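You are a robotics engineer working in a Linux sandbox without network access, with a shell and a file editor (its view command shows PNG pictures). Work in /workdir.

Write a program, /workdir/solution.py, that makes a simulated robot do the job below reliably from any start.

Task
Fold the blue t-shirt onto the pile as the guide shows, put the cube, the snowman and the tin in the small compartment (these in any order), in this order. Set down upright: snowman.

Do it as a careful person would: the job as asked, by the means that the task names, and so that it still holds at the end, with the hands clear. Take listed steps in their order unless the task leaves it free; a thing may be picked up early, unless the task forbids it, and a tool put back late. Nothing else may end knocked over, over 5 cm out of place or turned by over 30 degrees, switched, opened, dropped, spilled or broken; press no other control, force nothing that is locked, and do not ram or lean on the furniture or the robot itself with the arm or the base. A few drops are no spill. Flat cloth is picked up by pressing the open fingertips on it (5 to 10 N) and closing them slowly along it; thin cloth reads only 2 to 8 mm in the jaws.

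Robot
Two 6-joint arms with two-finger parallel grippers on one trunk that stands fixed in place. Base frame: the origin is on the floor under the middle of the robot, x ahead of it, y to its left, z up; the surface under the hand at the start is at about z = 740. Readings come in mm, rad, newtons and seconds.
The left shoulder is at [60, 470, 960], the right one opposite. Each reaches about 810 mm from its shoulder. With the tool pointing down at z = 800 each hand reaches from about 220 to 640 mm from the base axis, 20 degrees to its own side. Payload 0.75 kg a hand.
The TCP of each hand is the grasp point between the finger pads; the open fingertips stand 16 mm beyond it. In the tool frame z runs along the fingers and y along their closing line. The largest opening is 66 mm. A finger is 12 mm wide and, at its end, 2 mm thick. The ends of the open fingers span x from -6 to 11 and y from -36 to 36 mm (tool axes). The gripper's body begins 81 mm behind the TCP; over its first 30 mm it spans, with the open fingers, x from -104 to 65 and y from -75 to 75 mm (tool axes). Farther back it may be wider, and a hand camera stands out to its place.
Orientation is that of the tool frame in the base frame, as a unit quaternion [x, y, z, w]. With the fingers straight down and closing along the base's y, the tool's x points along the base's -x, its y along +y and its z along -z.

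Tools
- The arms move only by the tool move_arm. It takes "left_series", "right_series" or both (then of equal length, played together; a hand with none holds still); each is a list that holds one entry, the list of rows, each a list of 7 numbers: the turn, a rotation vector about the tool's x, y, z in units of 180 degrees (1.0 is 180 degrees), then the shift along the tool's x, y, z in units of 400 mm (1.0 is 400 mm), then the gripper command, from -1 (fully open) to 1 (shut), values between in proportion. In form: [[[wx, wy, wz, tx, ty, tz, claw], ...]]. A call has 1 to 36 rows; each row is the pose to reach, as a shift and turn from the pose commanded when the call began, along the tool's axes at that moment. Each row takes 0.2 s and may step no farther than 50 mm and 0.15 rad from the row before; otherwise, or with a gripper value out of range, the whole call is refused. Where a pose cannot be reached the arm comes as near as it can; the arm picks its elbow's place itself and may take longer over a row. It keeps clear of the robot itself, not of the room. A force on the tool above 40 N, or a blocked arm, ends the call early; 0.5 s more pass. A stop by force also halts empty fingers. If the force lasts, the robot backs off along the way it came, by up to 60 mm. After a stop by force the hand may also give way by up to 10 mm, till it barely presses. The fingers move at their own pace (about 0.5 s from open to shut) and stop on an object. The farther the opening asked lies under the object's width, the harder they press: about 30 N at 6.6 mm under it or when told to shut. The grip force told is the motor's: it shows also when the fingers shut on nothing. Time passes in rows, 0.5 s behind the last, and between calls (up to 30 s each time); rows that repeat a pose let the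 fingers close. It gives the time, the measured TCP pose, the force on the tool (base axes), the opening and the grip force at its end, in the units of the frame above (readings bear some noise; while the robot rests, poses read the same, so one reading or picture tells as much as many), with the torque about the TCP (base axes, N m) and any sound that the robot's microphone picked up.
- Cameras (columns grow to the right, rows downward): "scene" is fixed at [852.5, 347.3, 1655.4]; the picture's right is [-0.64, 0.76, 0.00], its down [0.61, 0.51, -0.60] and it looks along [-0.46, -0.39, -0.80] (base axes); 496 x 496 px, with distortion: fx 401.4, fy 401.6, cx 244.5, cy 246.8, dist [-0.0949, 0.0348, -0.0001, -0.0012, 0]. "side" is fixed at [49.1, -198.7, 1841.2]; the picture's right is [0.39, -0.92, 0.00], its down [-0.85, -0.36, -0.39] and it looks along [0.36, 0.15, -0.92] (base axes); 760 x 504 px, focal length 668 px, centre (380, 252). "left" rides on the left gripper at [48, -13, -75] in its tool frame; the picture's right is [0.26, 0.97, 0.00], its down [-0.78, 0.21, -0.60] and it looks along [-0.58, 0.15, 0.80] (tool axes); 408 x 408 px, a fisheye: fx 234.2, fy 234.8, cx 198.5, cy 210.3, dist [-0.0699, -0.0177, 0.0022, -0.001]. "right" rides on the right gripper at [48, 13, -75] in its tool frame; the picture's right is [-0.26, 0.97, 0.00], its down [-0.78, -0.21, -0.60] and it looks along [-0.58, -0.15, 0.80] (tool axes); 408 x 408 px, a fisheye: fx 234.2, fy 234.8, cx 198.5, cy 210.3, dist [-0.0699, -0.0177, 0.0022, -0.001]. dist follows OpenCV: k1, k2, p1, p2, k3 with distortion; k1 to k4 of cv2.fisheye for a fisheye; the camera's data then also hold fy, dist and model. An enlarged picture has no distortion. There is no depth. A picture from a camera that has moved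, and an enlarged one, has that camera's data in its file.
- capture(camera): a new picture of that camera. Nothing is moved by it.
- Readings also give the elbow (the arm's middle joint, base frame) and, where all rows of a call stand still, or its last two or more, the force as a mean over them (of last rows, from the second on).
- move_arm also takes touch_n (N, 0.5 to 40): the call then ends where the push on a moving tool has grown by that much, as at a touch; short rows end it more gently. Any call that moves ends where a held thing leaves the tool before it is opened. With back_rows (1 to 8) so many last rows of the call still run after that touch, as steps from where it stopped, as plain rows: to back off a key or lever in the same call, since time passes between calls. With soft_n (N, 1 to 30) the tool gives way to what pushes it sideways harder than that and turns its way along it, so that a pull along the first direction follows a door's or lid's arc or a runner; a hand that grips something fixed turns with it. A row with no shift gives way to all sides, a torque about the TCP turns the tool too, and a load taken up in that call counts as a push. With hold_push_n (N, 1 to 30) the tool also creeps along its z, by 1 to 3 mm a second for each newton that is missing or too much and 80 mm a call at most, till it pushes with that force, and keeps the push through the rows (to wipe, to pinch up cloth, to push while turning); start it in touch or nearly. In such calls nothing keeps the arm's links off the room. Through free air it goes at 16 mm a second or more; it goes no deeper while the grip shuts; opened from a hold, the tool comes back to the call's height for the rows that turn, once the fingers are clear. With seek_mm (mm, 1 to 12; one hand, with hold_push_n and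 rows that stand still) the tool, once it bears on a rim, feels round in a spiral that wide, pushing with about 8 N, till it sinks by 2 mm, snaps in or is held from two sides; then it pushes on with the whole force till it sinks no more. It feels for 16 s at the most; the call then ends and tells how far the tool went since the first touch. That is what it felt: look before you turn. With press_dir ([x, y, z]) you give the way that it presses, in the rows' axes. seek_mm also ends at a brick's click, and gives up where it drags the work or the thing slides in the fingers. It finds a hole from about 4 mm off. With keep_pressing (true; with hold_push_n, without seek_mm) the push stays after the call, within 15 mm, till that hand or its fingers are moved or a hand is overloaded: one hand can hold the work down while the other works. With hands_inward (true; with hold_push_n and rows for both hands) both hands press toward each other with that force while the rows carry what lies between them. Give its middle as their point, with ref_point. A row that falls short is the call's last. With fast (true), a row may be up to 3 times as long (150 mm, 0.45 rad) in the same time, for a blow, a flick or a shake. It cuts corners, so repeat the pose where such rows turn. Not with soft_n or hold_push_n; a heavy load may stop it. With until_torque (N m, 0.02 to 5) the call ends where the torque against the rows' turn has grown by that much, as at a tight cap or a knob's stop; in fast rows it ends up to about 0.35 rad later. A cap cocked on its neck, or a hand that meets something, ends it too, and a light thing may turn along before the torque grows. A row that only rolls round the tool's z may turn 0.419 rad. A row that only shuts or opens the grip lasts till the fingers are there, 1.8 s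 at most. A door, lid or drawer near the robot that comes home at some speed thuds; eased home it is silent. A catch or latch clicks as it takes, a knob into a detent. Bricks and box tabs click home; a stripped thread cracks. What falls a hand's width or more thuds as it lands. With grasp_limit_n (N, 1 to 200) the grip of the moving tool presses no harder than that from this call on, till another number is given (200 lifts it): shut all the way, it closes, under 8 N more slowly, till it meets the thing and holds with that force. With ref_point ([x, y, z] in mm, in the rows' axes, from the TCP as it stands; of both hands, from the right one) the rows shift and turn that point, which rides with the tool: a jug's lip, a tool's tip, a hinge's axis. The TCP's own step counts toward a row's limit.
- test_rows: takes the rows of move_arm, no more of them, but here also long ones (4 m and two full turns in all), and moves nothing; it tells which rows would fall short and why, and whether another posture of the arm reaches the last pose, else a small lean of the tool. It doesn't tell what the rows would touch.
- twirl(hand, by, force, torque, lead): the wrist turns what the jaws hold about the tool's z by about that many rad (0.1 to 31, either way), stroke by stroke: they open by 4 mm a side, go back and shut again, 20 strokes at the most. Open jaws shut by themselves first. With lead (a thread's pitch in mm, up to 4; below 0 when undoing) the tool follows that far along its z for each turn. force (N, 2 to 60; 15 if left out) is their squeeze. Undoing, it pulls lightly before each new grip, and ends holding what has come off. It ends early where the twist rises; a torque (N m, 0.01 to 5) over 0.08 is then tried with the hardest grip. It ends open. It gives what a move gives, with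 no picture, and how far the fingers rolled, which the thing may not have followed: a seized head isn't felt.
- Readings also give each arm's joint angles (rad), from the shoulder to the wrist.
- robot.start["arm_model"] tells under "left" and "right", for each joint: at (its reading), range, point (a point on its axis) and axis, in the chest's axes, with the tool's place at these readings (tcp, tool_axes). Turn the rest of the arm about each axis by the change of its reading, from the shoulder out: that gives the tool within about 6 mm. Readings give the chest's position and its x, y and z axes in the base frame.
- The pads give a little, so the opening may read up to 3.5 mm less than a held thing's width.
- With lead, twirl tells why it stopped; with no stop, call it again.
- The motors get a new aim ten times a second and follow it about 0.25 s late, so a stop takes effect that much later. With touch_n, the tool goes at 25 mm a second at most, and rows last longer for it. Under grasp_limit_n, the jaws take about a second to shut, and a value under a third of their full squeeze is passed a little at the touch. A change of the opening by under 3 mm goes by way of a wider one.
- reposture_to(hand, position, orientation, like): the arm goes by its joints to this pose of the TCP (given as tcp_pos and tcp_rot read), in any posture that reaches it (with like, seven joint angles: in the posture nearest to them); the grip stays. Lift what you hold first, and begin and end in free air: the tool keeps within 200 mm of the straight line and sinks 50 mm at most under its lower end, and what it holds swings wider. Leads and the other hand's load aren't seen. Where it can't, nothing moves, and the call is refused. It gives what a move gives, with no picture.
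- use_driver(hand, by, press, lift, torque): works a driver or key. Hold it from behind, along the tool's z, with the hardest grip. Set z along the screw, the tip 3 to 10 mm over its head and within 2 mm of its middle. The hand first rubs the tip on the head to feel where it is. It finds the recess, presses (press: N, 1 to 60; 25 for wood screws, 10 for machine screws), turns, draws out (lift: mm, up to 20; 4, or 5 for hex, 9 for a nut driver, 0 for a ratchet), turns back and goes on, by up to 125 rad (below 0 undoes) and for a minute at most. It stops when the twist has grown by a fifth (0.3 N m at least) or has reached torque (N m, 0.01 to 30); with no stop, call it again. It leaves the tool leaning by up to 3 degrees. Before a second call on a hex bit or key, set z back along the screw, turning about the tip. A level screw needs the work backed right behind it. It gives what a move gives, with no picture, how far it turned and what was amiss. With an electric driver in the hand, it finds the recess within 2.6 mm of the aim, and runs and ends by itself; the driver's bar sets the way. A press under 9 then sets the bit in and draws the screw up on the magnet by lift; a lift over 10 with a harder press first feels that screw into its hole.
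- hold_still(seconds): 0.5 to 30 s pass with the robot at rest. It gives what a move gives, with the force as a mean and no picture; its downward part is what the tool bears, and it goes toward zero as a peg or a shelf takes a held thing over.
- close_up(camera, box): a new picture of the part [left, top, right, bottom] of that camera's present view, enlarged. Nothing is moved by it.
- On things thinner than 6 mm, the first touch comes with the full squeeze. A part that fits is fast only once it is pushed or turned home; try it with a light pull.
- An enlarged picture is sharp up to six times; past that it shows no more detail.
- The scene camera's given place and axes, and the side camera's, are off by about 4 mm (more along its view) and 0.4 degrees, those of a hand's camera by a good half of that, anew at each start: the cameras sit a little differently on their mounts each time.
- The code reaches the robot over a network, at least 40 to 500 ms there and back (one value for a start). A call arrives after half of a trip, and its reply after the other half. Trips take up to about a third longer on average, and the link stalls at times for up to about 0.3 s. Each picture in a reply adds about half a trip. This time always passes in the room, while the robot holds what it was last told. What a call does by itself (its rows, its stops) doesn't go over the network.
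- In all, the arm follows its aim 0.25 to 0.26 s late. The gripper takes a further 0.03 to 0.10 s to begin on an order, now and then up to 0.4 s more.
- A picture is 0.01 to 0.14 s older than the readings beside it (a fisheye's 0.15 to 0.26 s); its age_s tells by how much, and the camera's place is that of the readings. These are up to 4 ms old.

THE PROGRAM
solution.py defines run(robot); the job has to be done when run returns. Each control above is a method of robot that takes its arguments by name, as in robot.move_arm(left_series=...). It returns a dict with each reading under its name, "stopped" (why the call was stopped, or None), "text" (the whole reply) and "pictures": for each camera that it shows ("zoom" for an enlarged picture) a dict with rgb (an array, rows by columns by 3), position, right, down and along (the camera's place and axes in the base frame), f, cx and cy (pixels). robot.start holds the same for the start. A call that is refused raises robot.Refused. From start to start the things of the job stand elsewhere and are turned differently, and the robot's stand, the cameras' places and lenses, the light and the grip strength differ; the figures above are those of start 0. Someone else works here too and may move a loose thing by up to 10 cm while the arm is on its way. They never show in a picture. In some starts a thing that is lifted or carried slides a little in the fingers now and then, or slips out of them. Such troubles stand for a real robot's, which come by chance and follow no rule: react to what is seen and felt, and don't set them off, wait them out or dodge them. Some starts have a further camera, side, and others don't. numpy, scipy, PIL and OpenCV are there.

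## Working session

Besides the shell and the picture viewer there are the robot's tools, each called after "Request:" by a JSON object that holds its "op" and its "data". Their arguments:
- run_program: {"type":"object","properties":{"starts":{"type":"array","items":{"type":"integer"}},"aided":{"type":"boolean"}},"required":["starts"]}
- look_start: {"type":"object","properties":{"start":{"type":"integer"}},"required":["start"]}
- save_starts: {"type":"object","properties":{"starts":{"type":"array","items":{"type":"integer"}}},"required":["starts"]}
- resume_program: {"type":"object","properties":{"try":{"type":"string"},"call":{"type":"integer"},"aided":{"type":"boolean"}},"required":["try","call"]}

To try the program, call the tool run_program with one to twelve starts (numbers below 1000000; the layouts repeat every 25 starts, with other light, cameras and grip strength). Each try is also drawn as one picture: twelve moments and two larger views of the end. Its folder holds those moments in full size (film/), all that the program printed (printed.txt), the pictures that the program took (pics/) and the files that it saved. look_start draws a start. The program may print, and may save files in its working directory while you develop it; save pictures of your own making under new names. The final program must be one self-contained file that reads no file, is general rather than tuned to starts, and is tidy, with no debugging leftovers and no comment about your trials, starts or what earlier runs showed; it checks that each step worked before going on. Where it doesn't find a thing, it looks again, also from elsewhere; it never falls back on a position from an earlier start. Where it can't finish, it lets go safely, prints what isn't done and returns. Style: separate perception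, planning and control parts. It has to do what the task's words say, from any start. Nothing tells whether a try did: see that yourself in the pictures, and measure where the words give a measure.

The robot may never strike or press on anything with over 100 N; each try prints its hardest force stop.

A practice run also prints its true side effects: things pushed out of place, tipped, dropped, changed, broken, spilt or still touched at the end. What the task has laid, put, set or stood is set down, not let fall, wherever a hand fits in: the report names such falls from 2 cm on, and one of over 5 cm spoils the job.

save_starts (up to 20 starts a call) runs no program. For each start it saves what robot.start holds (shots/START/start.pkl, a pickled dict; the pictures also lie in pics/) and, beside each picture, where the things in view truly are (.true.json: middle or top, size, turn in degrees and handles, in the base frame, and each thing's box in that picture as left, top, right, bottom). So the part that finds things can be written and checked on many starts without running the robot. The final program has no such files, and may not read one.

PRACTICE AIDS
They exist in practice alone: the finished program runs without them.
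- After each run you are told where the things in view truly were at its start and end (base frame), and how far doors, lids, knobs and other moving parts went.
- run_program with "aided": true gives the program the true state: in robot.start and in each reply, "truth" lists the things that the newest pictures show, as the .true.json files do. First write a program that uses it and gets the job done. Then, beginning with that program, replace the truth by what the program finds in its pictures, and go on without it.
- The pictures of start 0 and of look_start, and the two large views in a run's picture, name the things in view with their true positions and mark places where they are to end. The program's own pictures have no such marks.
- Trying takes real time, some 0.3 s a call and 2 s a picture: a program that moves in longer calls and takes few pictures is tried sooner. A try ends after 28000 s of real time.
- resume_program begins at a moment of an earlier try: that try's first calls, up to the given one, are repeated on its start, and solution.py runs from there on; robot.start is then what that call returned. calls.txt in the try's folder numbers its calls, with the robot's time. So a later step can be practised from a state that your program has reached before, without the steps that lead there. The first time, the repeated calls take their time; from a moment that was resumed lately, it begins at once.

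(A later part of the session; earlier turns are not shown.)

```bash
cd /workdir; cat src/a_geometry.py src/c_cloth.py
```

```text
"""Folds the blue t-shirt onto the pile, then puts the cube, the snowman and the tin in the small compartment.

Lengths are in mm and positions in the base frame. A hand's pose is that of the point between its fingertips.
"""
import re

import cv2
import numpy as np
from scipy.optimize import least_squares
from scipy.spatial.transform import Rotation

HANDS = ("left", "right")
SIDE = {"left": 1.0, "right": -1.0}
TABLE = 740.0
TIP = 16.0
OPEN = 66.0
CLOTH_GAP = 0.25
UP = np.array([0.0, 0.0, 1.0])


class Trouble(Exception):
    """A step that could not be done."""


# ======================================================================================================================
# Geometry
# ======================================================================================================================

def unit(v):
    v = np.asarray(v, float)
    return v / (np.linalg.norm(v, axis=-1, keepdims=True) + 1e-12)


def norm(v):
    return float(np.linalg.norm(v))


def at(xy, z):
    return np.array([xy[0], xy[1], z], float)


def heading(v):
    return float(np.degrees(np.arctan2(v[1], v[0])))


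def direction(degrees):
    return np.array([np.cos(np.radians(degrees)), np.sin(np.radians(degrees))])


def left_of(v):
    return np.array([-v[1], v[0]])


def wrap(degrees, period=360.0):
    return (degrees + period / 2) % period - period / 2


def turn(vector):
    return cv2.Rodrigues(np.asarray(vector, float))[0]


def turn_vector(matrix):
    return cv2.Rodrigues(matrix)[0][:, 0]


def tool(yaw, pitch=0.0, roll=0.0):
    """Fingers down, closing across the heading `yaw`; `pitch` leans them toward that heading, `roll` to its left."""
    yaw, pitch, roll = np.radians([yaw, pitch, roll])
    return turn([0, 0, yaw]) @ turn([0, -pitch, 0]) @ turn([roll, 0, 0]) @ np.diag([-1.0, 1.0, -1.0])


class Frame:
    """Coordinates on the table: u along a heading from an origin, v to its left."""

    def __init__(self, origin, angle):
        self.origin, self.angle = np.array(origin[:2], float), float(angle)
        self.along, self.across = direction(angle), direction(angle + 90)

    def world(self, u, v):
        return self.origin + np.multiply.outer(u, self.along) + np.multiply.outer(v, self.across)

    def local(self, xy):
        return (np.asarray(xy, float)[..., :2] - self.origin) @ np.array([self.along, self.across]).T


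class Chain:
    """The kinematics of one arm."""

    JOINTS = [0, 1, 3, 4, 5, 6]
    MAX_STRETCH, MIN_ELBOW_RISE = 583.0, 76.0
    HAND = np.array([[0, 0, -22, 22], [0, 0, -65, 36], [0, -52, -110, 28], [0, 52, -110, 28], [0, 0, -120, 40],
                     [48, 0, -91, 28], [-86, 0, -125, 32], [-45, 0, -150, 26], [0, 0, -170, 40]], float)

    def __init__(self, model, chest):
        self.zero = np.array(model["at"])[self.JOINTS]
        self.limits = np.array(model["range"])[self.JOINTS]
        self.axes = unit(np.array(model["axis"])[self.JOINTS])
        self.points = np.array(model["point"])[self.JOINTS] + chest
        u, _, v = np.linalg.svd(np.array(model["tool_axes"]).T)
        self.rotation = u @ v
        self.tip = np.array(model["tcp"]) + chest + TIP * self.rotation[:, 2]
        self.shoulder, self.hand_length = self.points[1], norm(self.tip - self.points[4])
        self.upper_arm, self.forearm = norm(self.points[2] - self.shoulder), norm(self.points[4] - self.points[2])
        self.cross = np.cross(np.eye(3), self.axes[:, None, :])
        self.cross2 = self.cross @ self.cross

    def forward(self, q):
        """Tip, tool axes, joint axes and joint points for joint angles of any leading shape."""
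        angle = (np.asarray(q) - self.zero)[..., None, None]
        steps = np.eye(3) + np.sin(angle) * self.cross + (1 - np.cos(angle)) * self.cross2
        rot, point, axes, points = np.eye(3), self.points[0], [], []
        for j, following in enumerate([*self.points[1:], self.tip]):
            rot = rot @ steps[..., j, :, :]
            axes.append(rot @ self.axes[j])
            points.append(point + 0 * axes[-1])
            point = point + rot @ (following - self.points[j])
        return point, rot @ self.rotation, np.stack(axes, -2), np.stack(points, -2)

    def jacobian(self, q):
        tip, rot, axes, points = self.forward(q)
        return tip, rot, np.vstack([np.cross(axes, tip - points).T, axes.T])

    def inverse(self, position, rotation, q):
        """The joint angles near q that give this pose."""
        q = np.array(q, float)
        for _ in range(25):
            tip, rot, jacobian = self.jacobian(q)
            error = np.r_[position - tip, turn_vector(rotation @ rot.T)]
            if np.abs(error[:3]).max() < 0.05 and np.abs(error[3:]).max() < 3e-4:
                break
            step = np.linalg.lstsq(jacobian, error, rcond=1e-6)[0]
            q += step * min(1.0, 0.3 / np.abs(step).max())
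        return q

    def weight_torques(self, q):
        """Roughly what the arm's own weight puts on each joint, in N m."""
        _, rot, axes, points = self.forward(q)
        shoulder, elbow, wrist = points[..., 1, :], points[..., 2, :], points[..., 4, :]
        links = [(0.8, (shoulder + elbow) / 2, 1), (0.9, 0.45 * elbow + 0.55 * wrist, 2),
                 (0.9, wrist + 85 * rot[..., 2], 4)]
        torques = 0.0
        for mass, centre, last in links:
            lever = centre[..., None, :] - points
            moment = lever[..., 0] * axes[..., 1] - lever[..., 1] * axes[..., 0]
            torques = torques + mass * 9.81e-3 * moment * (np.arange(6) <= last)
        return torques

    def wrist_and_elbow(self, position, fingers):
        """Where these are, with the elbow up, for a tip's position and directions of the fingers of any shape."""
        wrist = position - self.hand_length * fingers
        span = np.linalg.norm(wrist - self.shoulder, axis=-1, keepdims=True)
        along = (wrist - self.shoulder) / span
        run = np.minimum((self.upper_arm ** 2 - self.forearm ** 2 + span ** 2) / (2 * span), self.upper_arm)
        rise = np.sqrt(self.upper_arm ** 2 - run ** 2)
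        return wrist, self.shoulder + run * along + rise * unit(UP - along[..., 2:] * along)

    def strain(self, position, fingers):
        """Above zero where the arm would be stretched out or stoop too low, or its wrist too straight or too bent."""
        wrist, elbow = self.wrist_and_elbow(position, fingers)
        forearm = unit(wrist - elbow)
        below = np.cross(unit(np.cross(UP, wrist - self.shoulder)), forearm)
        stretch = np.linalg.norm(wrist - self.shoulder, axis=-1) - self.MAX_STRETCH
        stoop = (self.shoulder[2] + self.MIN_ELBOW_RISE - elbow[..., 2]) / 2
        straight, bent = 0.2 - (fingers * below).sum(-1), -0.4 - (fingers * forearm).sum(-1)
        return np.max([stretch, stoop, 60 * straight, 60 * bent], 0)

    def balls(self, position, rotation):
        """Centres and radii of balls that fill the hand and the forearm."""
        wrist, elbow = self.wrist_and_elbow(position, rotation[:, 2])
        centres = np.r_[position + self.HAND[:, :3] @ rotation.T, np.linspace(wrist, elbow, 6)]
        return centres, np.r_[self.HAND[:, 3], np.full(6, 42.0)]


class Picture:
    """A camera's picture with the means to go between pixels and space."""

    def __init__(self, data, wood=None):
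        self.rgb, self.wood = np.ascontiguousarray(data["rgb"]), wood
        self.position = np.array(data["position"], float)
        u, _, v = np.linalg.svd(np.array([data["right"], data["down"], data["along"]], float).T)
        self.axes = u @ v
        self.focal = np.array([data["f"], data.get("fy", data["f"])])
        self.centre = np.array([data["cx"], data["cy"]])
        self.model = data.get("model")
        self.dist = data.get("dist")

    def project(self, points):
        local = (np.asarray(points, np.float32) - self.position.astype(np.float32)) @ self.axes.astype(np.float32)
        x, y, z = local[..., 0], local[..., 1], local[..., 2]
        if self.model == "fisheye":
            radius = np.hypot(x, y) + 1e-6
            angle = np.arctan2(radius, z)
            k, a2 = [float(v) for v in self.dist], np.minimum(angle, 1.3) ** 2
            scale = angle * (1 + a2 * (k[0] + a2 * (k[1] + a2 * (k[2] + a2 * k[3])))) / radius
            x, y = x * scale, y * scale
        else:
            z = np.maximum(z, 1e-3)
            x, y = x / z, y / z
            if self.model == "radial":
                k1, k2, p1, p2, k3 = [float(v) for v in self.dist]
                r2 = np.minimum(x * x + y * y, 2.0)
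                k = 1 + r2 * (k1 + r2 * (k2 + r2 * k3))
                x, y = x * k + 2 * p1 * x * y + p2 * (r2 + 2 * x * x), y * k + p1 * (r2 + 2 * y * y) + 2 * p2 * x * y
        return (np.stack([x, y], -1) * self.focal + self.centre).astype(np.float32)

    def rays(self, pixels):
        pixels = np.asarray(pixels, float).reshape(-1, 1, 2)
        matrix = np.array([[self.focal[0], 0, self.centre[0]], [0, self.focal[1], self.centre[1]], [0, 0, 1]])
        if self.model == "fisheye":
            flat = cv2.fisheye.undistortPoints(pixels, matrix, np.array(self.dist, float))
        else:
            flat = cv2.undistortPoints(pixels, matrix, np.array(self.dist, float) if self.model else None)
        return unit(np.c_[flat[:, 0], np.ones(len(flat))]) @ self.axes.T

    def on_level(self, pixels, z):
        rays = self.rays(pixels)
        return self.position + rays * ((z - self.position[2]) / np.minimum(rays[:, 2:], -1e-3))

    def sample(self, points, image=None):
        """The picture's values at a grid of points in space, and where those are in view."""
        pixels = self.project(points)
        height, width = self.rgb.shape[:2]
        seen = (pixels > 1).all(-1) & (pixels < (width - 2, height - 2)).all(-1)
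        if self.model == "fisheye":
            seen &= np.linalg.norm(pixels - self.centre, axis=-1) < 0.53 * width
        source = self.rgb if image is None else image
        return cv2.remap(source, np.clip(pixels, -9, 9999), None, cv2.INTER_LINEAR), seen


class Grid:
    """A top view's raster: rows run toward the robot, columns to its right."""

    def __init__(self, x_range, y_range, pitch=1.0):
        self.corner = np.array([round(x_range[1]), round(y_range[1])], float)
        self.pitch = pitch
        self.shape = (int((x_range[1] - x_range[0]) / pitch), int((y_range[1] - y_range[0]) / pitch))

    @classmethod
    def around(cls, centre, radius, pitch=1.0):
        return cls((centre[0] - radius, centre[0] + radius), (centre[1] - radius, centre[1] + radius), pitch)

    def points(self, z):
        rows, columns = np.indices(self.shape, np.float32) * self.pitch
        return np.stack([self.corner[0] - rows, self.corner[1] - columns, np.full(self.shape, z)], -1)

    def xy(self, pixels):
        return self.corner - np.asarray(pixels, float)[..., ::-1] * self.pitch

    def pixels(self, xy):
        return ((self.corner - np.asarray(xy, float)[..., :2]) / self.pitch)[..., ::-1]

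    def where(self, mask):
        return self.corner - np.argwhere(mask) * self.pitch

    def fill(self, polygon):
        mask = np.zeros(self.shape, np.uint8)
        cv2.fillPoly(mask, [np.round(self.pixels(polygon) * 8).astype(np.int32)], 1, shift=3)
        return mask > 0

    def value(self, image, xy):
        pixels = np.round(self.pixels(xy)).astype(int)
        return image[np.clip(pixels[..., 1], 0, self.shape[0] - 1), np.clip(pixels[..., 0], 0, self.shape[1] - 1)]

    def view(self, pictures, z):
        """The level z as these pictures show it, and where they do."""
        points = self.points(z)
        image, seen = np.zeros(self.shape + (3,), np.uint8), np.zeros(self.shape, bool)
        for picture in pictures:
            part, inside = picture.sample(points)
            image[inside] = part[inside]
            seen |= inside
        return image, seen


# ======================================================================================================================
# Perception: cloth
# ======================================================================================================================

def colour_masks(picture):
    """Channels that tell how far each pixel is the blue shirt, the pile, and the robot."""
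    tint = tints(picture.rgb, 0.8)
    red, yellow = np.moveaxis(tint[..., :2] - picture.wood, -1, 0)
    bare = (np.abs(red) < 0.08) & (np.abs(yellow) < 0.1)
    light = tint[..., 2] - np.percentile(tint[bare, 2] if bare.sum() > 500 else tint[..., 2], 75)
    cool = red < -0.3
    blue = cool & (yellow < 0.46 * red)
    pile = (cool & ~blue) | (red > 0.55)
    dark = (light < -1.1) & ~cool & ~pile
    return np.dstack([blue, pile, dark]).astype(np.uint8) * 255


def largest(mask):
    count, labels, stats, _ = cv2.connectedComponentsWithStats(mask.astype(np.uint8))
    return labels == 1 + stats[1:, cv2.CC_STAT_AREA].argmax() if count > 1 else mask


def footprint(grid, views, z, channel=0):
    """Where every view that sees the level z shows this colour."""
    shown, denied = np.zeros(grid.shape, bool), np.zeros(grid.shape, bool)
    points = grid.points(z)
    for picture in [picture for view in views for picture in view]:
        masks, seen = picture.sample(points, colour_masks(picture))
        inside = masks[..., channel] > 127
        shown |= seen & inside
        denied |= seen & ~inside & ~grow(masks[..., 2] > 127, 2)
    return shown & ~denied


def filled(mask):
    contours, _ = cv2.findContours(mask.astype(np.uint8), cv2.RETR_EXTERNAL, cv2.CHAIN_APPROX_NONE)
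    return cv2.drawContours(np.zeros(mask.shape, np.uint8), contours, -1, 1, -1) > 0


class Shape:
    """An outline on the table, as the points inside it, one to the square millimetre, in a frame of its own."""

    def __init__(self, points, frame):
        self.points = points
        self.set_frame(frame)

    def set_frame(self, frame):
        self.frame = frame
        self.u, self.v = frame.local(self.points).T

    def along(self, v):
        """The least and the greatest u on the line v; not numbers where it misses the shape."""
        u = self.u[np.abs(self.v - v) < 1.5]
        return np.array([u.min(), u.max()] if len(u) > 8 else [np.nan, np.nan])

    def across(self, u):
        v = self.v[np.abs(self.u - u) < 1.5]
        return np.array([v.min(), v.max()] if len(v) > 8 else [np.nan, np.nan])

    def centre_on_sides(self, first, last):
        """Lays the u axis midway between the sides, as they run between two values of u. Gives their distance."""
        stations = np.linspace(first, last, 12)
        sides = np.array([self.across(u) for u in stations])
        known = ~np.isnan(sides[:, 0])
        if known.sum() < 4:
            return 0.0
        slope, offset = np.polyfit(stations[known], sides[known].mean(1), 1)
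        self.set_frame(Frame(self.frame.world(0, offset), self.frame.angle + np.degrees(np.arctan(slope))))
        return float(np.median(np.diff(sides[known])))


class Shirt(Shape):
    """The blue shirt. Where its hem shows, `width` is the hem's and the frame runs from its middle into the body."""

    def __init__(self, grid, views, z=TABLE + 4):
        blue = largest(footprint(grid, views, z))
        whole = grow(grow(filled(blue), -2), 2)
        if whole.sum() < 4000:
            raise Trouble("the blue t-shirt is not in sight")
        points = grid.where(whole)
        super().__init__(points, Frame(points.mean(0), 0))
        contours, _ = cv2.findContours(whole.astype(np.uint8), cv2.RETR_EXTERNAL, cv2.CHAIN_APPROX_NONE)
        self.outline = grid.xy(max(contours, key=len)[:, 0])
        self.print_shows = (whole & ~blue).sum() > 250
        self.width = self.length = None

    def square_end(self, widths, angles, depth=70.0):
        """Looks for an end of the outline that is square and of a width in this range, and sets the frame there."""
        sparse, best = self.points[::7], (0.965, None)
        for angle in angles:
            u, v = Frame((0, 0), angle).local(sparse).T
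            end = np.partition(u, 40)[40]
            band = v[(u > end + 10) & (u < end + depth)]
            low, high = np.percentile(band, [2, 98]) @ np.array([[98, -2], [-2, 98]]) / 96
            fill = 7 * (u < end + depth).sum() / ((high - low) * depth)
            if widths[0] < high - low < widths[1] and fill > best[0]:
                best = fill, Frame(Frame((0, 0), angle).world(end, (low + high) / 2), angle)
        if best[1] is not None:
            self.set_frame(best[1])
            self.length = self.u[np.abs(self.v) < 60].max()
            self.width = self.centre_on_sides(15, 170 if self.length > 290 else depth + 10)
            self.set_frame(Frame(self.frame.world(np.nanmedian([self.along(v)[0] for v in range(-60, 61, 20)]), 0),
                                 self.frame.angle))
            self.length = self.u[np.abs(self.v) < 60].max()
            self.squareness = best[0]
        return best[1] is not None

    def collar(self):
        """Where the outline shows the neck between sloping shoulders: the outline in a frame that points out of it."""
        outline = self.outline.astype(np.float32)
        corners = cv2.convexHull(outline, returnPoints=False)[:, 0]
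        for a, b in zip(corners, np.roll(corners, -1)):
            chord = outline[b] - outline[a]
            if 60 < norm(chord) < 100:
                shape = Shape(self.points, Frame((outline[a] + outline[b]) / 2, heading(chord) - 90))
                dip, *shoulders = [-shape.along(v)[1] for v in (0, -90, 90)]
                if 6 < dip < 26 and all(14 < drop < 45 for drop in shoulders):
                    return shape
        return None

    def sleeve(self, side):
        """The points, as u and v, of what lies beyond the body on its left (1) or right (-1) side."""
        beyond = (side * self.v > self.width / 2 + 10) & (self.u > 60)
        return np.c_[self.u[beyond], self.v[beyond]]

    def tips(self):
        """The corners that stick out of the outline, the farthest first, each with the way into the cloth."""
        sparse = self.points[::3]
        hull = cv2.convexHull(sparse.astype(np.float32))[:, 0]
        tips = []
        for point in hull[np.argsort(-np.linalg.norm(hull - sparse.mean(0), axis=1))]:
            if all(norm(point - other) > 55 for other, _ in tips):
                tips.append((point, self.inward(point)))
        return tips

    def inward(self, point):
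        return unit(self.points[np.linalg.norm(self.points - point, axis=1) < 35].mean(0) - point)
```

```bash
cd /workdir; cat src/e_plan0.py src/f_control.py
```

```text
# ======================================================================================================================
# Planning: postures
# ======================================================================================================================

ROW_SECONDS, ROW_EASY_TURN = 0.2, 0.135


class Step:
    """A waypoint of one hand. What is left out stays as it is; `press` is the force to bear on what lies below."""

    def __init__(self, position=None, rotation=None, opening=None, press=0.0, speed=230.0, seconds=0.0):
        self.position = None if position is None else np.array(position, float)
        self.rotation, self.opening, self.press, self.speed, self.seconds = rotation, opening, press, speed, seconds


def bearing(chain, position):
    """The heading from an arm's shoulder to a point."""
    return heading(np.asarray(position)[:2] - chain.shoulder[:2])


def posture_guess(chain, position, rotation):
    """Joint angles with the elbow up, near those for this pose."""
    toward, sense = bearing(chain, position), chain.axes[0, 2]
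    yaw = heading(-left_of(rotation[:2, 1]))
    return np.array([sense * np.radians(toward), 0.3, 1.6, 0.0, 1.1, -sense * np.radians(wrap(yaw - toward))])


def hidden_share(chain, q, eye, points):
    """The share of the points that an arm in this posture hides from the eye."""
    tip, rot, _, joints = chain.forward(q)
    body = tip - 125 * rot[:, 2]
    parts = [(joints[0] - 60 * UP, joints[1], 70), (joints[1], joints[2], 55), (joints[2], joints[4], 55),
             (joints[4], body, 70), (body, body - 50 * rot[:, 0], 90), (body, tip, 45)]
    rays = unit(points - eye)
    hidden = np.zeros(len(points), bool)
    for a, b, radius in parts:
        offsets = np.linspace(a, b, 8) - eye
        hidden |= ((offsets ** 2).sum(1) - (rays @ offsets.T) ** 2 < radius ** 2).any(1)
    return hidden.mean()


def rest_pose(chain, hand, eye, points):
    """A pose beside the work from which the arm hides the least of these points."""
    bearings = (0, 30, 60, 90, 115) if hand == "left" else (0, 20, 40)
    options = []
    for toward in bearings:
        for radius, z in ((250, 940), (430, 920)):
            position = at(chain.shoulder[:2] + radius * direction(toward), z)
            q = chain.inverse(position, tool(toward), posture_guess(chain, position, tool(toward)))
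            options.append((hidden_share(chain, q, eye, points) + abs(toward) * 2e-4, position, tool(toward)))
    return min(options, key=lambda option: option[0])[1:]


def clearance(arms, poses):
    """The room between the two arms at these poses, given by hand."""
    (a, a_radii), (b, b_radii) = [arms[hand].chain.balls(*poses[hand]) for hand in HANDS]
    return (np.linalg.norm(a[:, None] - b, axis=-1) - a_radii[:, None] - b_radii).min()


def leaned(chain, position, rotation):
    """The rotation, pitched about its closing line just as far as the arm needs to reach the position."""
    options = [rotation @ turn([0, np.radians(sense * lean), 0]) for lean in np.arange(0, 46, 2.5) for sense in (-1, 1)]
    strains = chain.strain(np.asarray(position, float), np.array(options)[:, :, 2])
    return options[np.maximum(strains, 0).argmin()]


def tilted(chain, position, yaw, lean=0.0):
    """The hand at this yaw, leaning away from its shoulder by as near to `lean` as the arm can."""
    toward = direction(bearing(chain, position))
    leans = np.radians(np.arange(-15.0, 80.0, 0.5))
    strains = chain.strain(np.asarray(position, float), np.c_[np.outer(np.sin(leans), toward), -np.cos(leans)])
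    best = leans[(np.maximum(strains, 0) + 0.01 * np.abs(leans - np.radians(lean))).argmin()]
    return turn(-best * at(left_of(toward), 0)) @ tool(yaw)


def eased(chain, position, rotation):
    """The rotation, tipped toward or away from the shoulder just as far as the arm needs to reach the position."""
    axis = at(left_of(direction(bearing(chain, position))), 0)
    angles = np.radians([sense * angle for angle in np.arange(0, 50, 1.5) for sense in (-1, 1)])
    options = np.array([turn(angle * axis) @ rotation for angle in angles])
    return options[np.maximum(chain.strain(np.asarray(position, float), options[:, :, 2]), 0).argmin()]


def yaw_of(rotation):
    """The yaw that a leaning hand has once it is set upright."""
    axis = np.cross(rotation[:, 2], -UP)
    return heading(-(turn(unit(axis) * np.arccos(np.clip(-rotation[2, 2], -1, 1))) @ rotation)[:, 0])


def lean_of(rotation):
    return float(np.degrees(np.arccos(np.clip(-rotation[2, 2], -1, 1))))


class Grip:
    """Where to take hold: the point, the heading to close along and how far that may be off, and the opening.

    With `scoop` the fingers slant toward that heading by so many degrees. The hand goes on to `end` as it closes.
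    """

    def __init__(self, point, closing, opening, slack=20.0, z=TABLE + 2, scoop=0.0, yaw=None):
        self.point, self.closing, self.opening = np.array(point[:2], float), closing, opening
        self.slack, self.z, self.scoop, self.yaw = slack, z, scoop, yaw
        self.end, self.rotation = self.point, None

    @classmethod
    def on_edge(cls, edge, inward, bite, margin=7.0, **more):
        """One finger lands `bite` inside a cloth's edge and stays there while the other sweeps the edge up to it."""
        grip = cls(edge + (bite - margin) / 2 * inward, heading(inward), bite + margin, **more)
        grip.opening /= np.cos(np.radians(grip.scoop))
        grip.end = edge + (bite - 2) * inward
        return grip

    def options(self, chain):
        """Rotations of the hand for this grip, the best first, each with its cost."""
        position, options = at(self.point, self.z), []
        pitches = np.arange(-35.0, 46.0, 5.0)
        for offset in np.arange(-self.slack, self.slack + 1, 5.0):
            slant = turn(-np.radians(self.scoop) * at(direction(self.closing + offset + 90), 0))
            for yaw in (self.closing + offset + 90, self.closing + offset - 90):
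                if self.yaw is not None and abs(wrap(yaw - self.yaw)) > 90:
                    continue
                roll = abs(wrap(yaw - bearing(chain, position)))
                fingers = np.c_[np.outer(np.sin(np.radians(pitches)), direction(yaw)), -np.cos(np.radians(pitches))]
                for pitch, strain in zip(pitches, chain.strain(position, fingers @ slant.T)):
                    cost = 20 * max(strain, 0) + 0.4 * abs(pitch) + 0.5 * abs(offset) + 0.15 * roll
                    options.append((cost + 3 * max(0, roll - 120), yaw, pitch, slant))
        options.sort(key=lambda option: option[0])
        return [(cost, slant @ tool(yaw, pitch)) for cost, yaw, pitch, slant in options[:150]]


def orient_grips(arms, grips):
    """Gives each Grip its rotation, such that two hands stay clear of each other. Returns the cost."""
    options = {hand: grip.options(arms[hand].chain) for hand, grip in grips.items()}
    if len(grips) == 1:
        (hand, grip), = grips.items()
        cost, grip.rotation = options[hand][0]
        return cost
    balls = {hand: [arms[hand].chain.balls(at(grips[hand].point, grips[hand].z), rotation) for _, rotation in choice]
             for hand, choice in options.items()}
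    left, right = [np.array([centres for centres, _ in balls[hand]], np.float32) for hand in HANDS]
    radii = balls["left"][0][1]
    rooms = np.array([(np.linalg.norm(one[:, None] - right[:, None], axis=-1) - radii[:, None] - radii).min((1, 2))
                      for one in left])
    costs = np.add.outer(*[[cost for cost, _ in options[hand]] for hand in HANDS]) + 8 * np.maximum(18 - rooms, 0)
    for hand, index in zip(HANDS, np.unravel_index(costs.argmin(), costs.shape)):
        grips[hand].rotation = options[hand][index][1]
    return costs.min()


def glide_steps(arms, ways, speed, lean):
    """One Step a row for each hand along its way, a list of (position, yaw); the hands lean as their reach asks."""
    count = max(map(len, ways.values()))
    marks = np.linspace(0, count, 12 * count + 1)
    poses, cost = {}, np.full(len(marks) - 1, 1e-6)
    for hand, way in ways.items():
        arm = arms[hand]
        knots = np.array([[*arm.position, yaw_of(arm.rotation)]] + [[*position, yaw] for position, yaw in way])
        toward = np.array([bearing(arm.chain, knot) for knot in knots])
        knots[:, 3] = toward + wrap(knots[:, 3] - toward)
        path = np.array([np.interp(marks, np.arange(len(knots)), column) for column in knots.T]).T
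        shifts = np.linalg.norm(np.diff(path[:, :3], axis=0), axis=1)
        rotations = [tilted(arm.chain, point[:3], point[3], lean) for point in path]
        mismatch = turn_vector(rotations[0].T @ arm.rotation)
        fading = np.clip(1 - np.r_[0, np.cumsum(shifts + 1e-3)] / min(90.0, shifts.sum() + 1e-3), 0, 1)
        rotations = [rotation @ turn(share * mismatch) for rotation, share in zip(rotations, fading)]
        turns = np.array([norm(turn_vector(a.T @ b)) for a, b in zip(rotations, rotations[1:])])
        cost = np.maximum(cost, np.maximum(shifts / (speed * ROW_SECONDS), turns / ROW_EASY_TURN))
        poses[hand] = path[:, :3], rotations
    clock = np.r_[0, np.cumsum(cost)]
    ticks = np.interp(np.linspace(0, clock[-1], int(np.ceil(clock[-1])) + 1)[1:], clock, np.arange(len(marks)))
    steps = {hand: [] for hand in ways}
    for tick in ticks:
        k = min(int(tick), len(marks) - 2)
        for hand, (path, rotations) in poses.items():
            rotation = rotations[k] @ turn((tick - k) * turn_vector(rotations[k].T @ rotations[k + 1]))
            steps[hand].append(Step(path[k] + (tick - k) * (path[k + 1] - path[k]), rotation))
    return steps


def view_pose(chain, target, height, closest=150.0):
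    """A pose from which the hand's camera looks down on the target, past the fingers, as steeply as it can."""
    toward = bearing(chain, target)
    for back in np.arange(closest, 600, 10.0):
        eye = at(np.asarray(target)[:2] - back * direction(toward), TABLE + height)
        rotation = tool(toward, np.degrees(np.arctan2(back, height)) - 5)
        position = eye - rotation @ (48, 0, -91)
        if chain.strain(position, rotation[:, 2]) < -8:
            break
    return position, rotation


def calibration_poses(chain, hand):
    """Varied poses low over the table, from which the hand's camera sees bare wood."""
    poses = []
    for x, y, z, twist, pitch in ((400, 230, 900, 0, 0), (320, 190, 880, -65, 0), (480, 170, 890, 10, 30),
                                  (430, 110, 880, 70, 0), (330, 0, 880, -40, 25), (470, 40, 890, 20, 35),
                                  (380, 90, 870, -70, 10), (520, 260, 890, 55, 15)):
        position = np.array([x, SIDE[hand] * y, z], float)
        rotation = tool(bearing(chain, position) + SIDE[hand] * twist, pitch)
        poses.append((position, leaned(chain, position, rotation)))
    return poses


# ======================================================================================================================
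# Control
# ======================================================================================================================

class Arm:
    """Turns true poses of one hand into commands, making up for the sag and the friction of its soft joints."""

    FRICTION = np.radians([0.17, 0.74, 0.58, 0.08, 0.15, 0.46])
    COMPLIANCE = np.array([2.5, 2.0, 4.5, 40.0, 25.0, 40.0]) * 1e-3
    DROOP = np.radians([0.0, 0.2, -0.4, 0.0, 0.0, 0.0])
    REVERSAL = np.radians(0.15)

    def __init__(self, name, start):
        self.name = name
        self.chain = Chain(start["arm_model"][name], np.array(start["chest position"]))
        self.read(start)
        self.calibration = Calibration(self.chain, self.q, Picture(start["pictures"][name]))
        self.opening, self.least_gap, self.synced = self.gap, None, False
        self.restart()

    def read(self, reply):
        self.q = np.array(reply[self.name + "_joint angles"])[Chain.JOINTS]
        self.gap = reply[self.name + "_opening"]
        self.force = np.array(reply[self.name + "_wrist_force"])

    def sag(self, q):
        return self.DROOP + self.COMPLIANCE * self.chain.weight_torques(q)

    def restart(self):
        """Takes the present readings for the aim, when the last command is not known."""
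        self.aim_q, self.sliding, self.trim, self.press = self.q.copy(), np.zeros(6), np.zeros(6), 0.0
        self.position, self.rotation = self.pose()
        self.command = self.chain.forward(self.q - self.sag(self.q))[:2]

    def pose(self):
        return self.calibration.pose(self.q)

    def aim(self, position, rotation, press):
        """The command that takes the hand on to this pose."""
        q = self.calibration.readings(position, rotation, self.aim_q)
        self.sliding = np.clip(self.sliding + (q - self.aim_q) / self.REVERSAL, -1, 1)
        self.aim_q, self.position, self.rotation, self.press = q, position, rotation, press
        lead = self.FRICTION * self.sliding - self.sag(q) + self.trim
        if press:
            lead -= self.COMPLIANCE * self.chain.jacobian(q)[2][2] * press / 1000
        return self.chain.forward(q + lead)[:2]

    def row(self, command, opening):
        (tip, rot), (new_tip, new_rot) = self.command, command
        shift = (new_tip - TIP * new_rot[:, 2] - tip + TIP * rot[:, 2]) @ rot
        claw = np.clip(1 - 2 * opening / OPEN, -1, 1)
        return [float(v) for v in (*turn_vector(rot.T @ new_rot) / np.pi, *shift / 400, claw)]


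class Rig:
    """Both arms and the cameras."""

    ROW_SHIFT, ROW_TURN, CALL_ROWS = 49.0, 0.147, 36

    def __init__(self, robot):
        self.robot = robot
        self.arms = {hand: Arm(hand, robot.start) for hand in HANDS}
        self.scene = Picture(robot.start["pictures"]["scene"])
        self.hand_cameras = {hand: Picture(robot.start["pictures"][hand]) for hand in HANDS}
        self.table, self.wood = TableMap(), {}

    def note(self, reply):
        for arm in self.arms.values():
            arm.read(reply)
        return reply

    def wait(self, seconds=0.5):
        self.note(self.robot.hold_still(seconds=seconds))

    def swing(self, hand, position, rotation):
        """Goes by the joints to a pose in free air. After it the arm's command is known exactly."""
        arm = self.arms[hand]
        q = arm.calibration.readings(np.array(position, float), rotation, posture_guess(arm.chain, position, rotation))
        tip, rot = arm.chain.forward(q - arm.sag(q))[:2]
        self.note(self.robot.reposture_to(hand=hand, position=(tip - TIP * rot[:, 2]).tolist(),
                                          orientation=Rotation.from_matrix(rot).as_quat().tolist(),
                                          like=np.insert(q, 2, 0.0).tolist()))
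        arm.restart()
        arm.command, arm.synced = (tip, rot), True

    def move(self, ease=True, **steps):
        """Plays one Step or a list of them for each hand named; the hands pass their n-th steps together."""
        steps = {hand: way if isinstance(way, list) else [way] for hand, way in steps.items()}
        count = max(map(len, steps.values()))
        rows = []
        for k in range(count):
            now = {hand: way[k] if k < len(way) else Step(press=way[-1].press) for hand, way in steps.items()}
            rows += self.interpolate(now, ease and k == count - 1)
        while rows:
            rows = self.within_limits(rows)
            rows = rows[self.play(rows[:self.CALL_ROWS]):]

    def travel(self, **steps):
        """Takes empty hands to a Step each: together, or one after the other where they would come too close."""
        def crowding(order):
            poses, total = {hand: (arm.position, arm.rotation) for hand, arm in self.arms.items()}, 0.0
            for group in order:
                starts = dict(poses)
                for u in np.linspace(0.1, 1, 10):
                    for hand in group:
                        (position, rotation), step = starts[hand], steps[hand]
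                        poses[hand] = (position + u * (step.position - position),
                                       rotation @ turn(u * turn_vector(rotation.T @ step.rotation)))
                    total = max(total, 30 - clearance(self.arms, poses))
            return total + 3 * len(order)

        hands = list(steps)
        for group in min([hands], [[hand] for hand in hands], [[hand] for hand in hands[::-1]], key=crowding):
            self.move(**{hand: steps[hand] for hand in group})

    def glide(self, speed=225.0, lean=0.0, then=(), **ways):
        """Takes hands smoothly through lists of (position, yaw) and then through Steps; they lean to keep apart."""
        options = []
        for more in (0, 10, 20, 30, 40):
            steps = glide_steps(self.arms, ways, speed, lean + more)
            options.append((self.least_room(steps), steps))
            if options[-1][0] > 12:
                break
        steps = max(options, key=lambda option: option[0])[1]
        self.move(not then, **{hand: way + list(then) for hand, way in steps.items()})

    def least_room(self, steps):
        rooms = []
        for row in zip(*steps.values()):
            poses = {hand: (arm.position, arm.rotation) for hand, arm in self.arms.items()}
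            poses.update({hand: (step.position, step.rotation) for hand, step in zip(steps, row)})
            rooms.append(clearance(self.arms, poses))
        return min(rooms)

    def interpolate(self, steps, ease):
        spans, count = {}, 1.0
        for hand, step in steps.items():
            arm = self.arms[hand]
            shift = np.zeros(3) if step.position is None else step.position - arm.position
            twist = np.zeros(3) if step.rotation is None else turn_vector(arm.rotation.T @ step.rotation)
            opening = arm.opening if step.opening is None else step.opening
            spans[hand] = arm.position, shift, arm.rotation, twist, arm.opening, opening, arm.press, step.press
            count = max(count, norm(shift) / step.speed / ROW_SECONDS, norm(twist) / ROW_EASY_TURN,
                        step.seconds / ROW_SECONDS)
        count = int(np.ceil(count - 0.05))
        shares = list(np.arange(1, count + 1) / count)
        if ease and max(norm(span[1]) + 200 * norm(span[3]) for span in spans.values()) > 12 * count:
            shares.insert(-1, 1 - 0.25 / count)
        rows = []
        for u in shares:
            rows.append({})
            for hand, (position, shift, rotation, twist, open_from, open_to, press_from, press_to) in spans.items():
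                arm = self.arms[hand]
                arm.opening = open_from + u * (open_to - open_from)
                press = press_from + u * (press_to - press_from)
                rows[-1][hand] = arm.aim(position + u * shift, rotation @ turn(u * twist), press), arm.opening
        return rows

    def within_limits(self, rows):
        """Splits the rows that step farther than the robot allows."""
        last, result = {hand: self.arms[hand].command for hand in rows[0]}, []
        for row in rows:
            moves, parts = {}, 1
            for hand, ((tip, rot), _) in row.items():
                moves[hand] = tip - last[hand][0], turn_vector(last[hand][1].T @ rot)
                shift = moves[hand][0] - TIP * (rot[:, 2] - last[hand][1][:, 2])
                parts = max(parts, norm(shift) / self.ROW_SHIFT, norm(moves[hand][1]) / self.ROW_TURN)
            parts = int(np.ceil(parts))
            for u in np.arange(1, parts + 1) / parts:
                result.append({hand: ((last[hand][0] + u * shift, last[hand][1] @ turn(u * twist)), row[hand][1])
                               for hand, (shift, twist) in moves.items()})
            last = {hand: row[hand][0] for hand in row}
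        return result

    def play(self, rows):
        """Sends rows to the robot and tells how many it got through."""
        arms = [self.arms[hand] for hand in rows[0]]
        reply = self.note(self.robot.move_arm(
            **{arm.name + "_series": [[arm.row(*row[arm.name]) for row in rows]] for arm in arms}))
        stopped, short = reply["stopped"], re.search(r".*short by.*", reply["text"])
        for arm in arms:
            arm.command = arm.chain.forward(arm.q)[:2] if stopped else rows[-1][arm.name][0]
            arm.synced &= not (stopped or short)
        lost = [arm for arm in self.arms.values() if arm.least_gap is not None and arm.gap < arm.least_gap]
        shifted = re.search(r"row (\d+).*left the tool", stopped or "")
        if not lost and not short and (shifted or not stopped):
            return max(1, int(shifted.group(1))) if shifted else len(rows)
        self.wait()
        for arm in arms:
            command = arm.command
            arm.restart()
            arm.command = arm.command if short else command
        for arm in lost:
            arm.least_gap = None
        raise Halted(f"the {lost[0].name} hand lost its hold" if lost else stopped or short.group(0))

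    def trim(self, *hands):
        """At rest in free air: lets the next commands make up for what the hand is still off its aim."""
        for hand in hands:
            arm = self.arms[hand]
            arm.trim = arm.trim + arm.aim_q - arm.q

    def hand_picture(self, hand, box=None):
        """A picture from a hand at rest, with the camera's true pose."""
        reply = self.robot.close_up(camera=hand, box=box) if box else self.robot.capture(camera=hand)
        picture = Picture(reply["pictures"]["zoom" if box else hand], self.wood.get(hand))
        picture.position, picture.axes = self.arms[hand].calibration.camera(self.arms[hand].q)
        return picture

    def learn_wood(self, camera, pictures):
        """Notes the tint that bare wood has to a camera."""
        image, seen = Grid((300, 600), (-150, 450), 2.0).view(pictures, TABLE)
        self.wood[camera] = wood_tint(tints(image), seen)[:2]
        for picture in pictures:
            picture.wood = self.wood[camera]

    def scene_pictures(self, points, tile):
        """Enlarged scene pictures, each of at most `tile` pixels of the whole view, that cover these points."""
        size = np.array(self.scene.rgb.shape[1::-1])
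        pixels = np.clip(self.scene.project(points), 0, size - 1)
        low, high = pixels.min(0), pixels.max(0)
        counts = np.maximum(np.ceil((high - low) / tile), 1).astype(int)
        span = max(((high - low) / counts).max(), 40)
        pictures = []
        for cell in np.ndindex(*counts):
            centre = low + (np.array(cell) + 0.5) * (high - low) / counts
            if (np.abs(pixels - centre) <= span / 2 + 1).all(1).any():
                box = np.r_[np.maximum(centre - 0.53 * span, 0), np.minimum(centre + 0.53 * span + 1, size)]
                reply = self.robot.close_up(camera="scene", box=[int(v) for v in box])
                pictures.append(Picture(reply["pictures"]["zoom"], self.wood.get("scene")))
        return pictures


class Halted(Trouble):
    """A move that ended early."""
```

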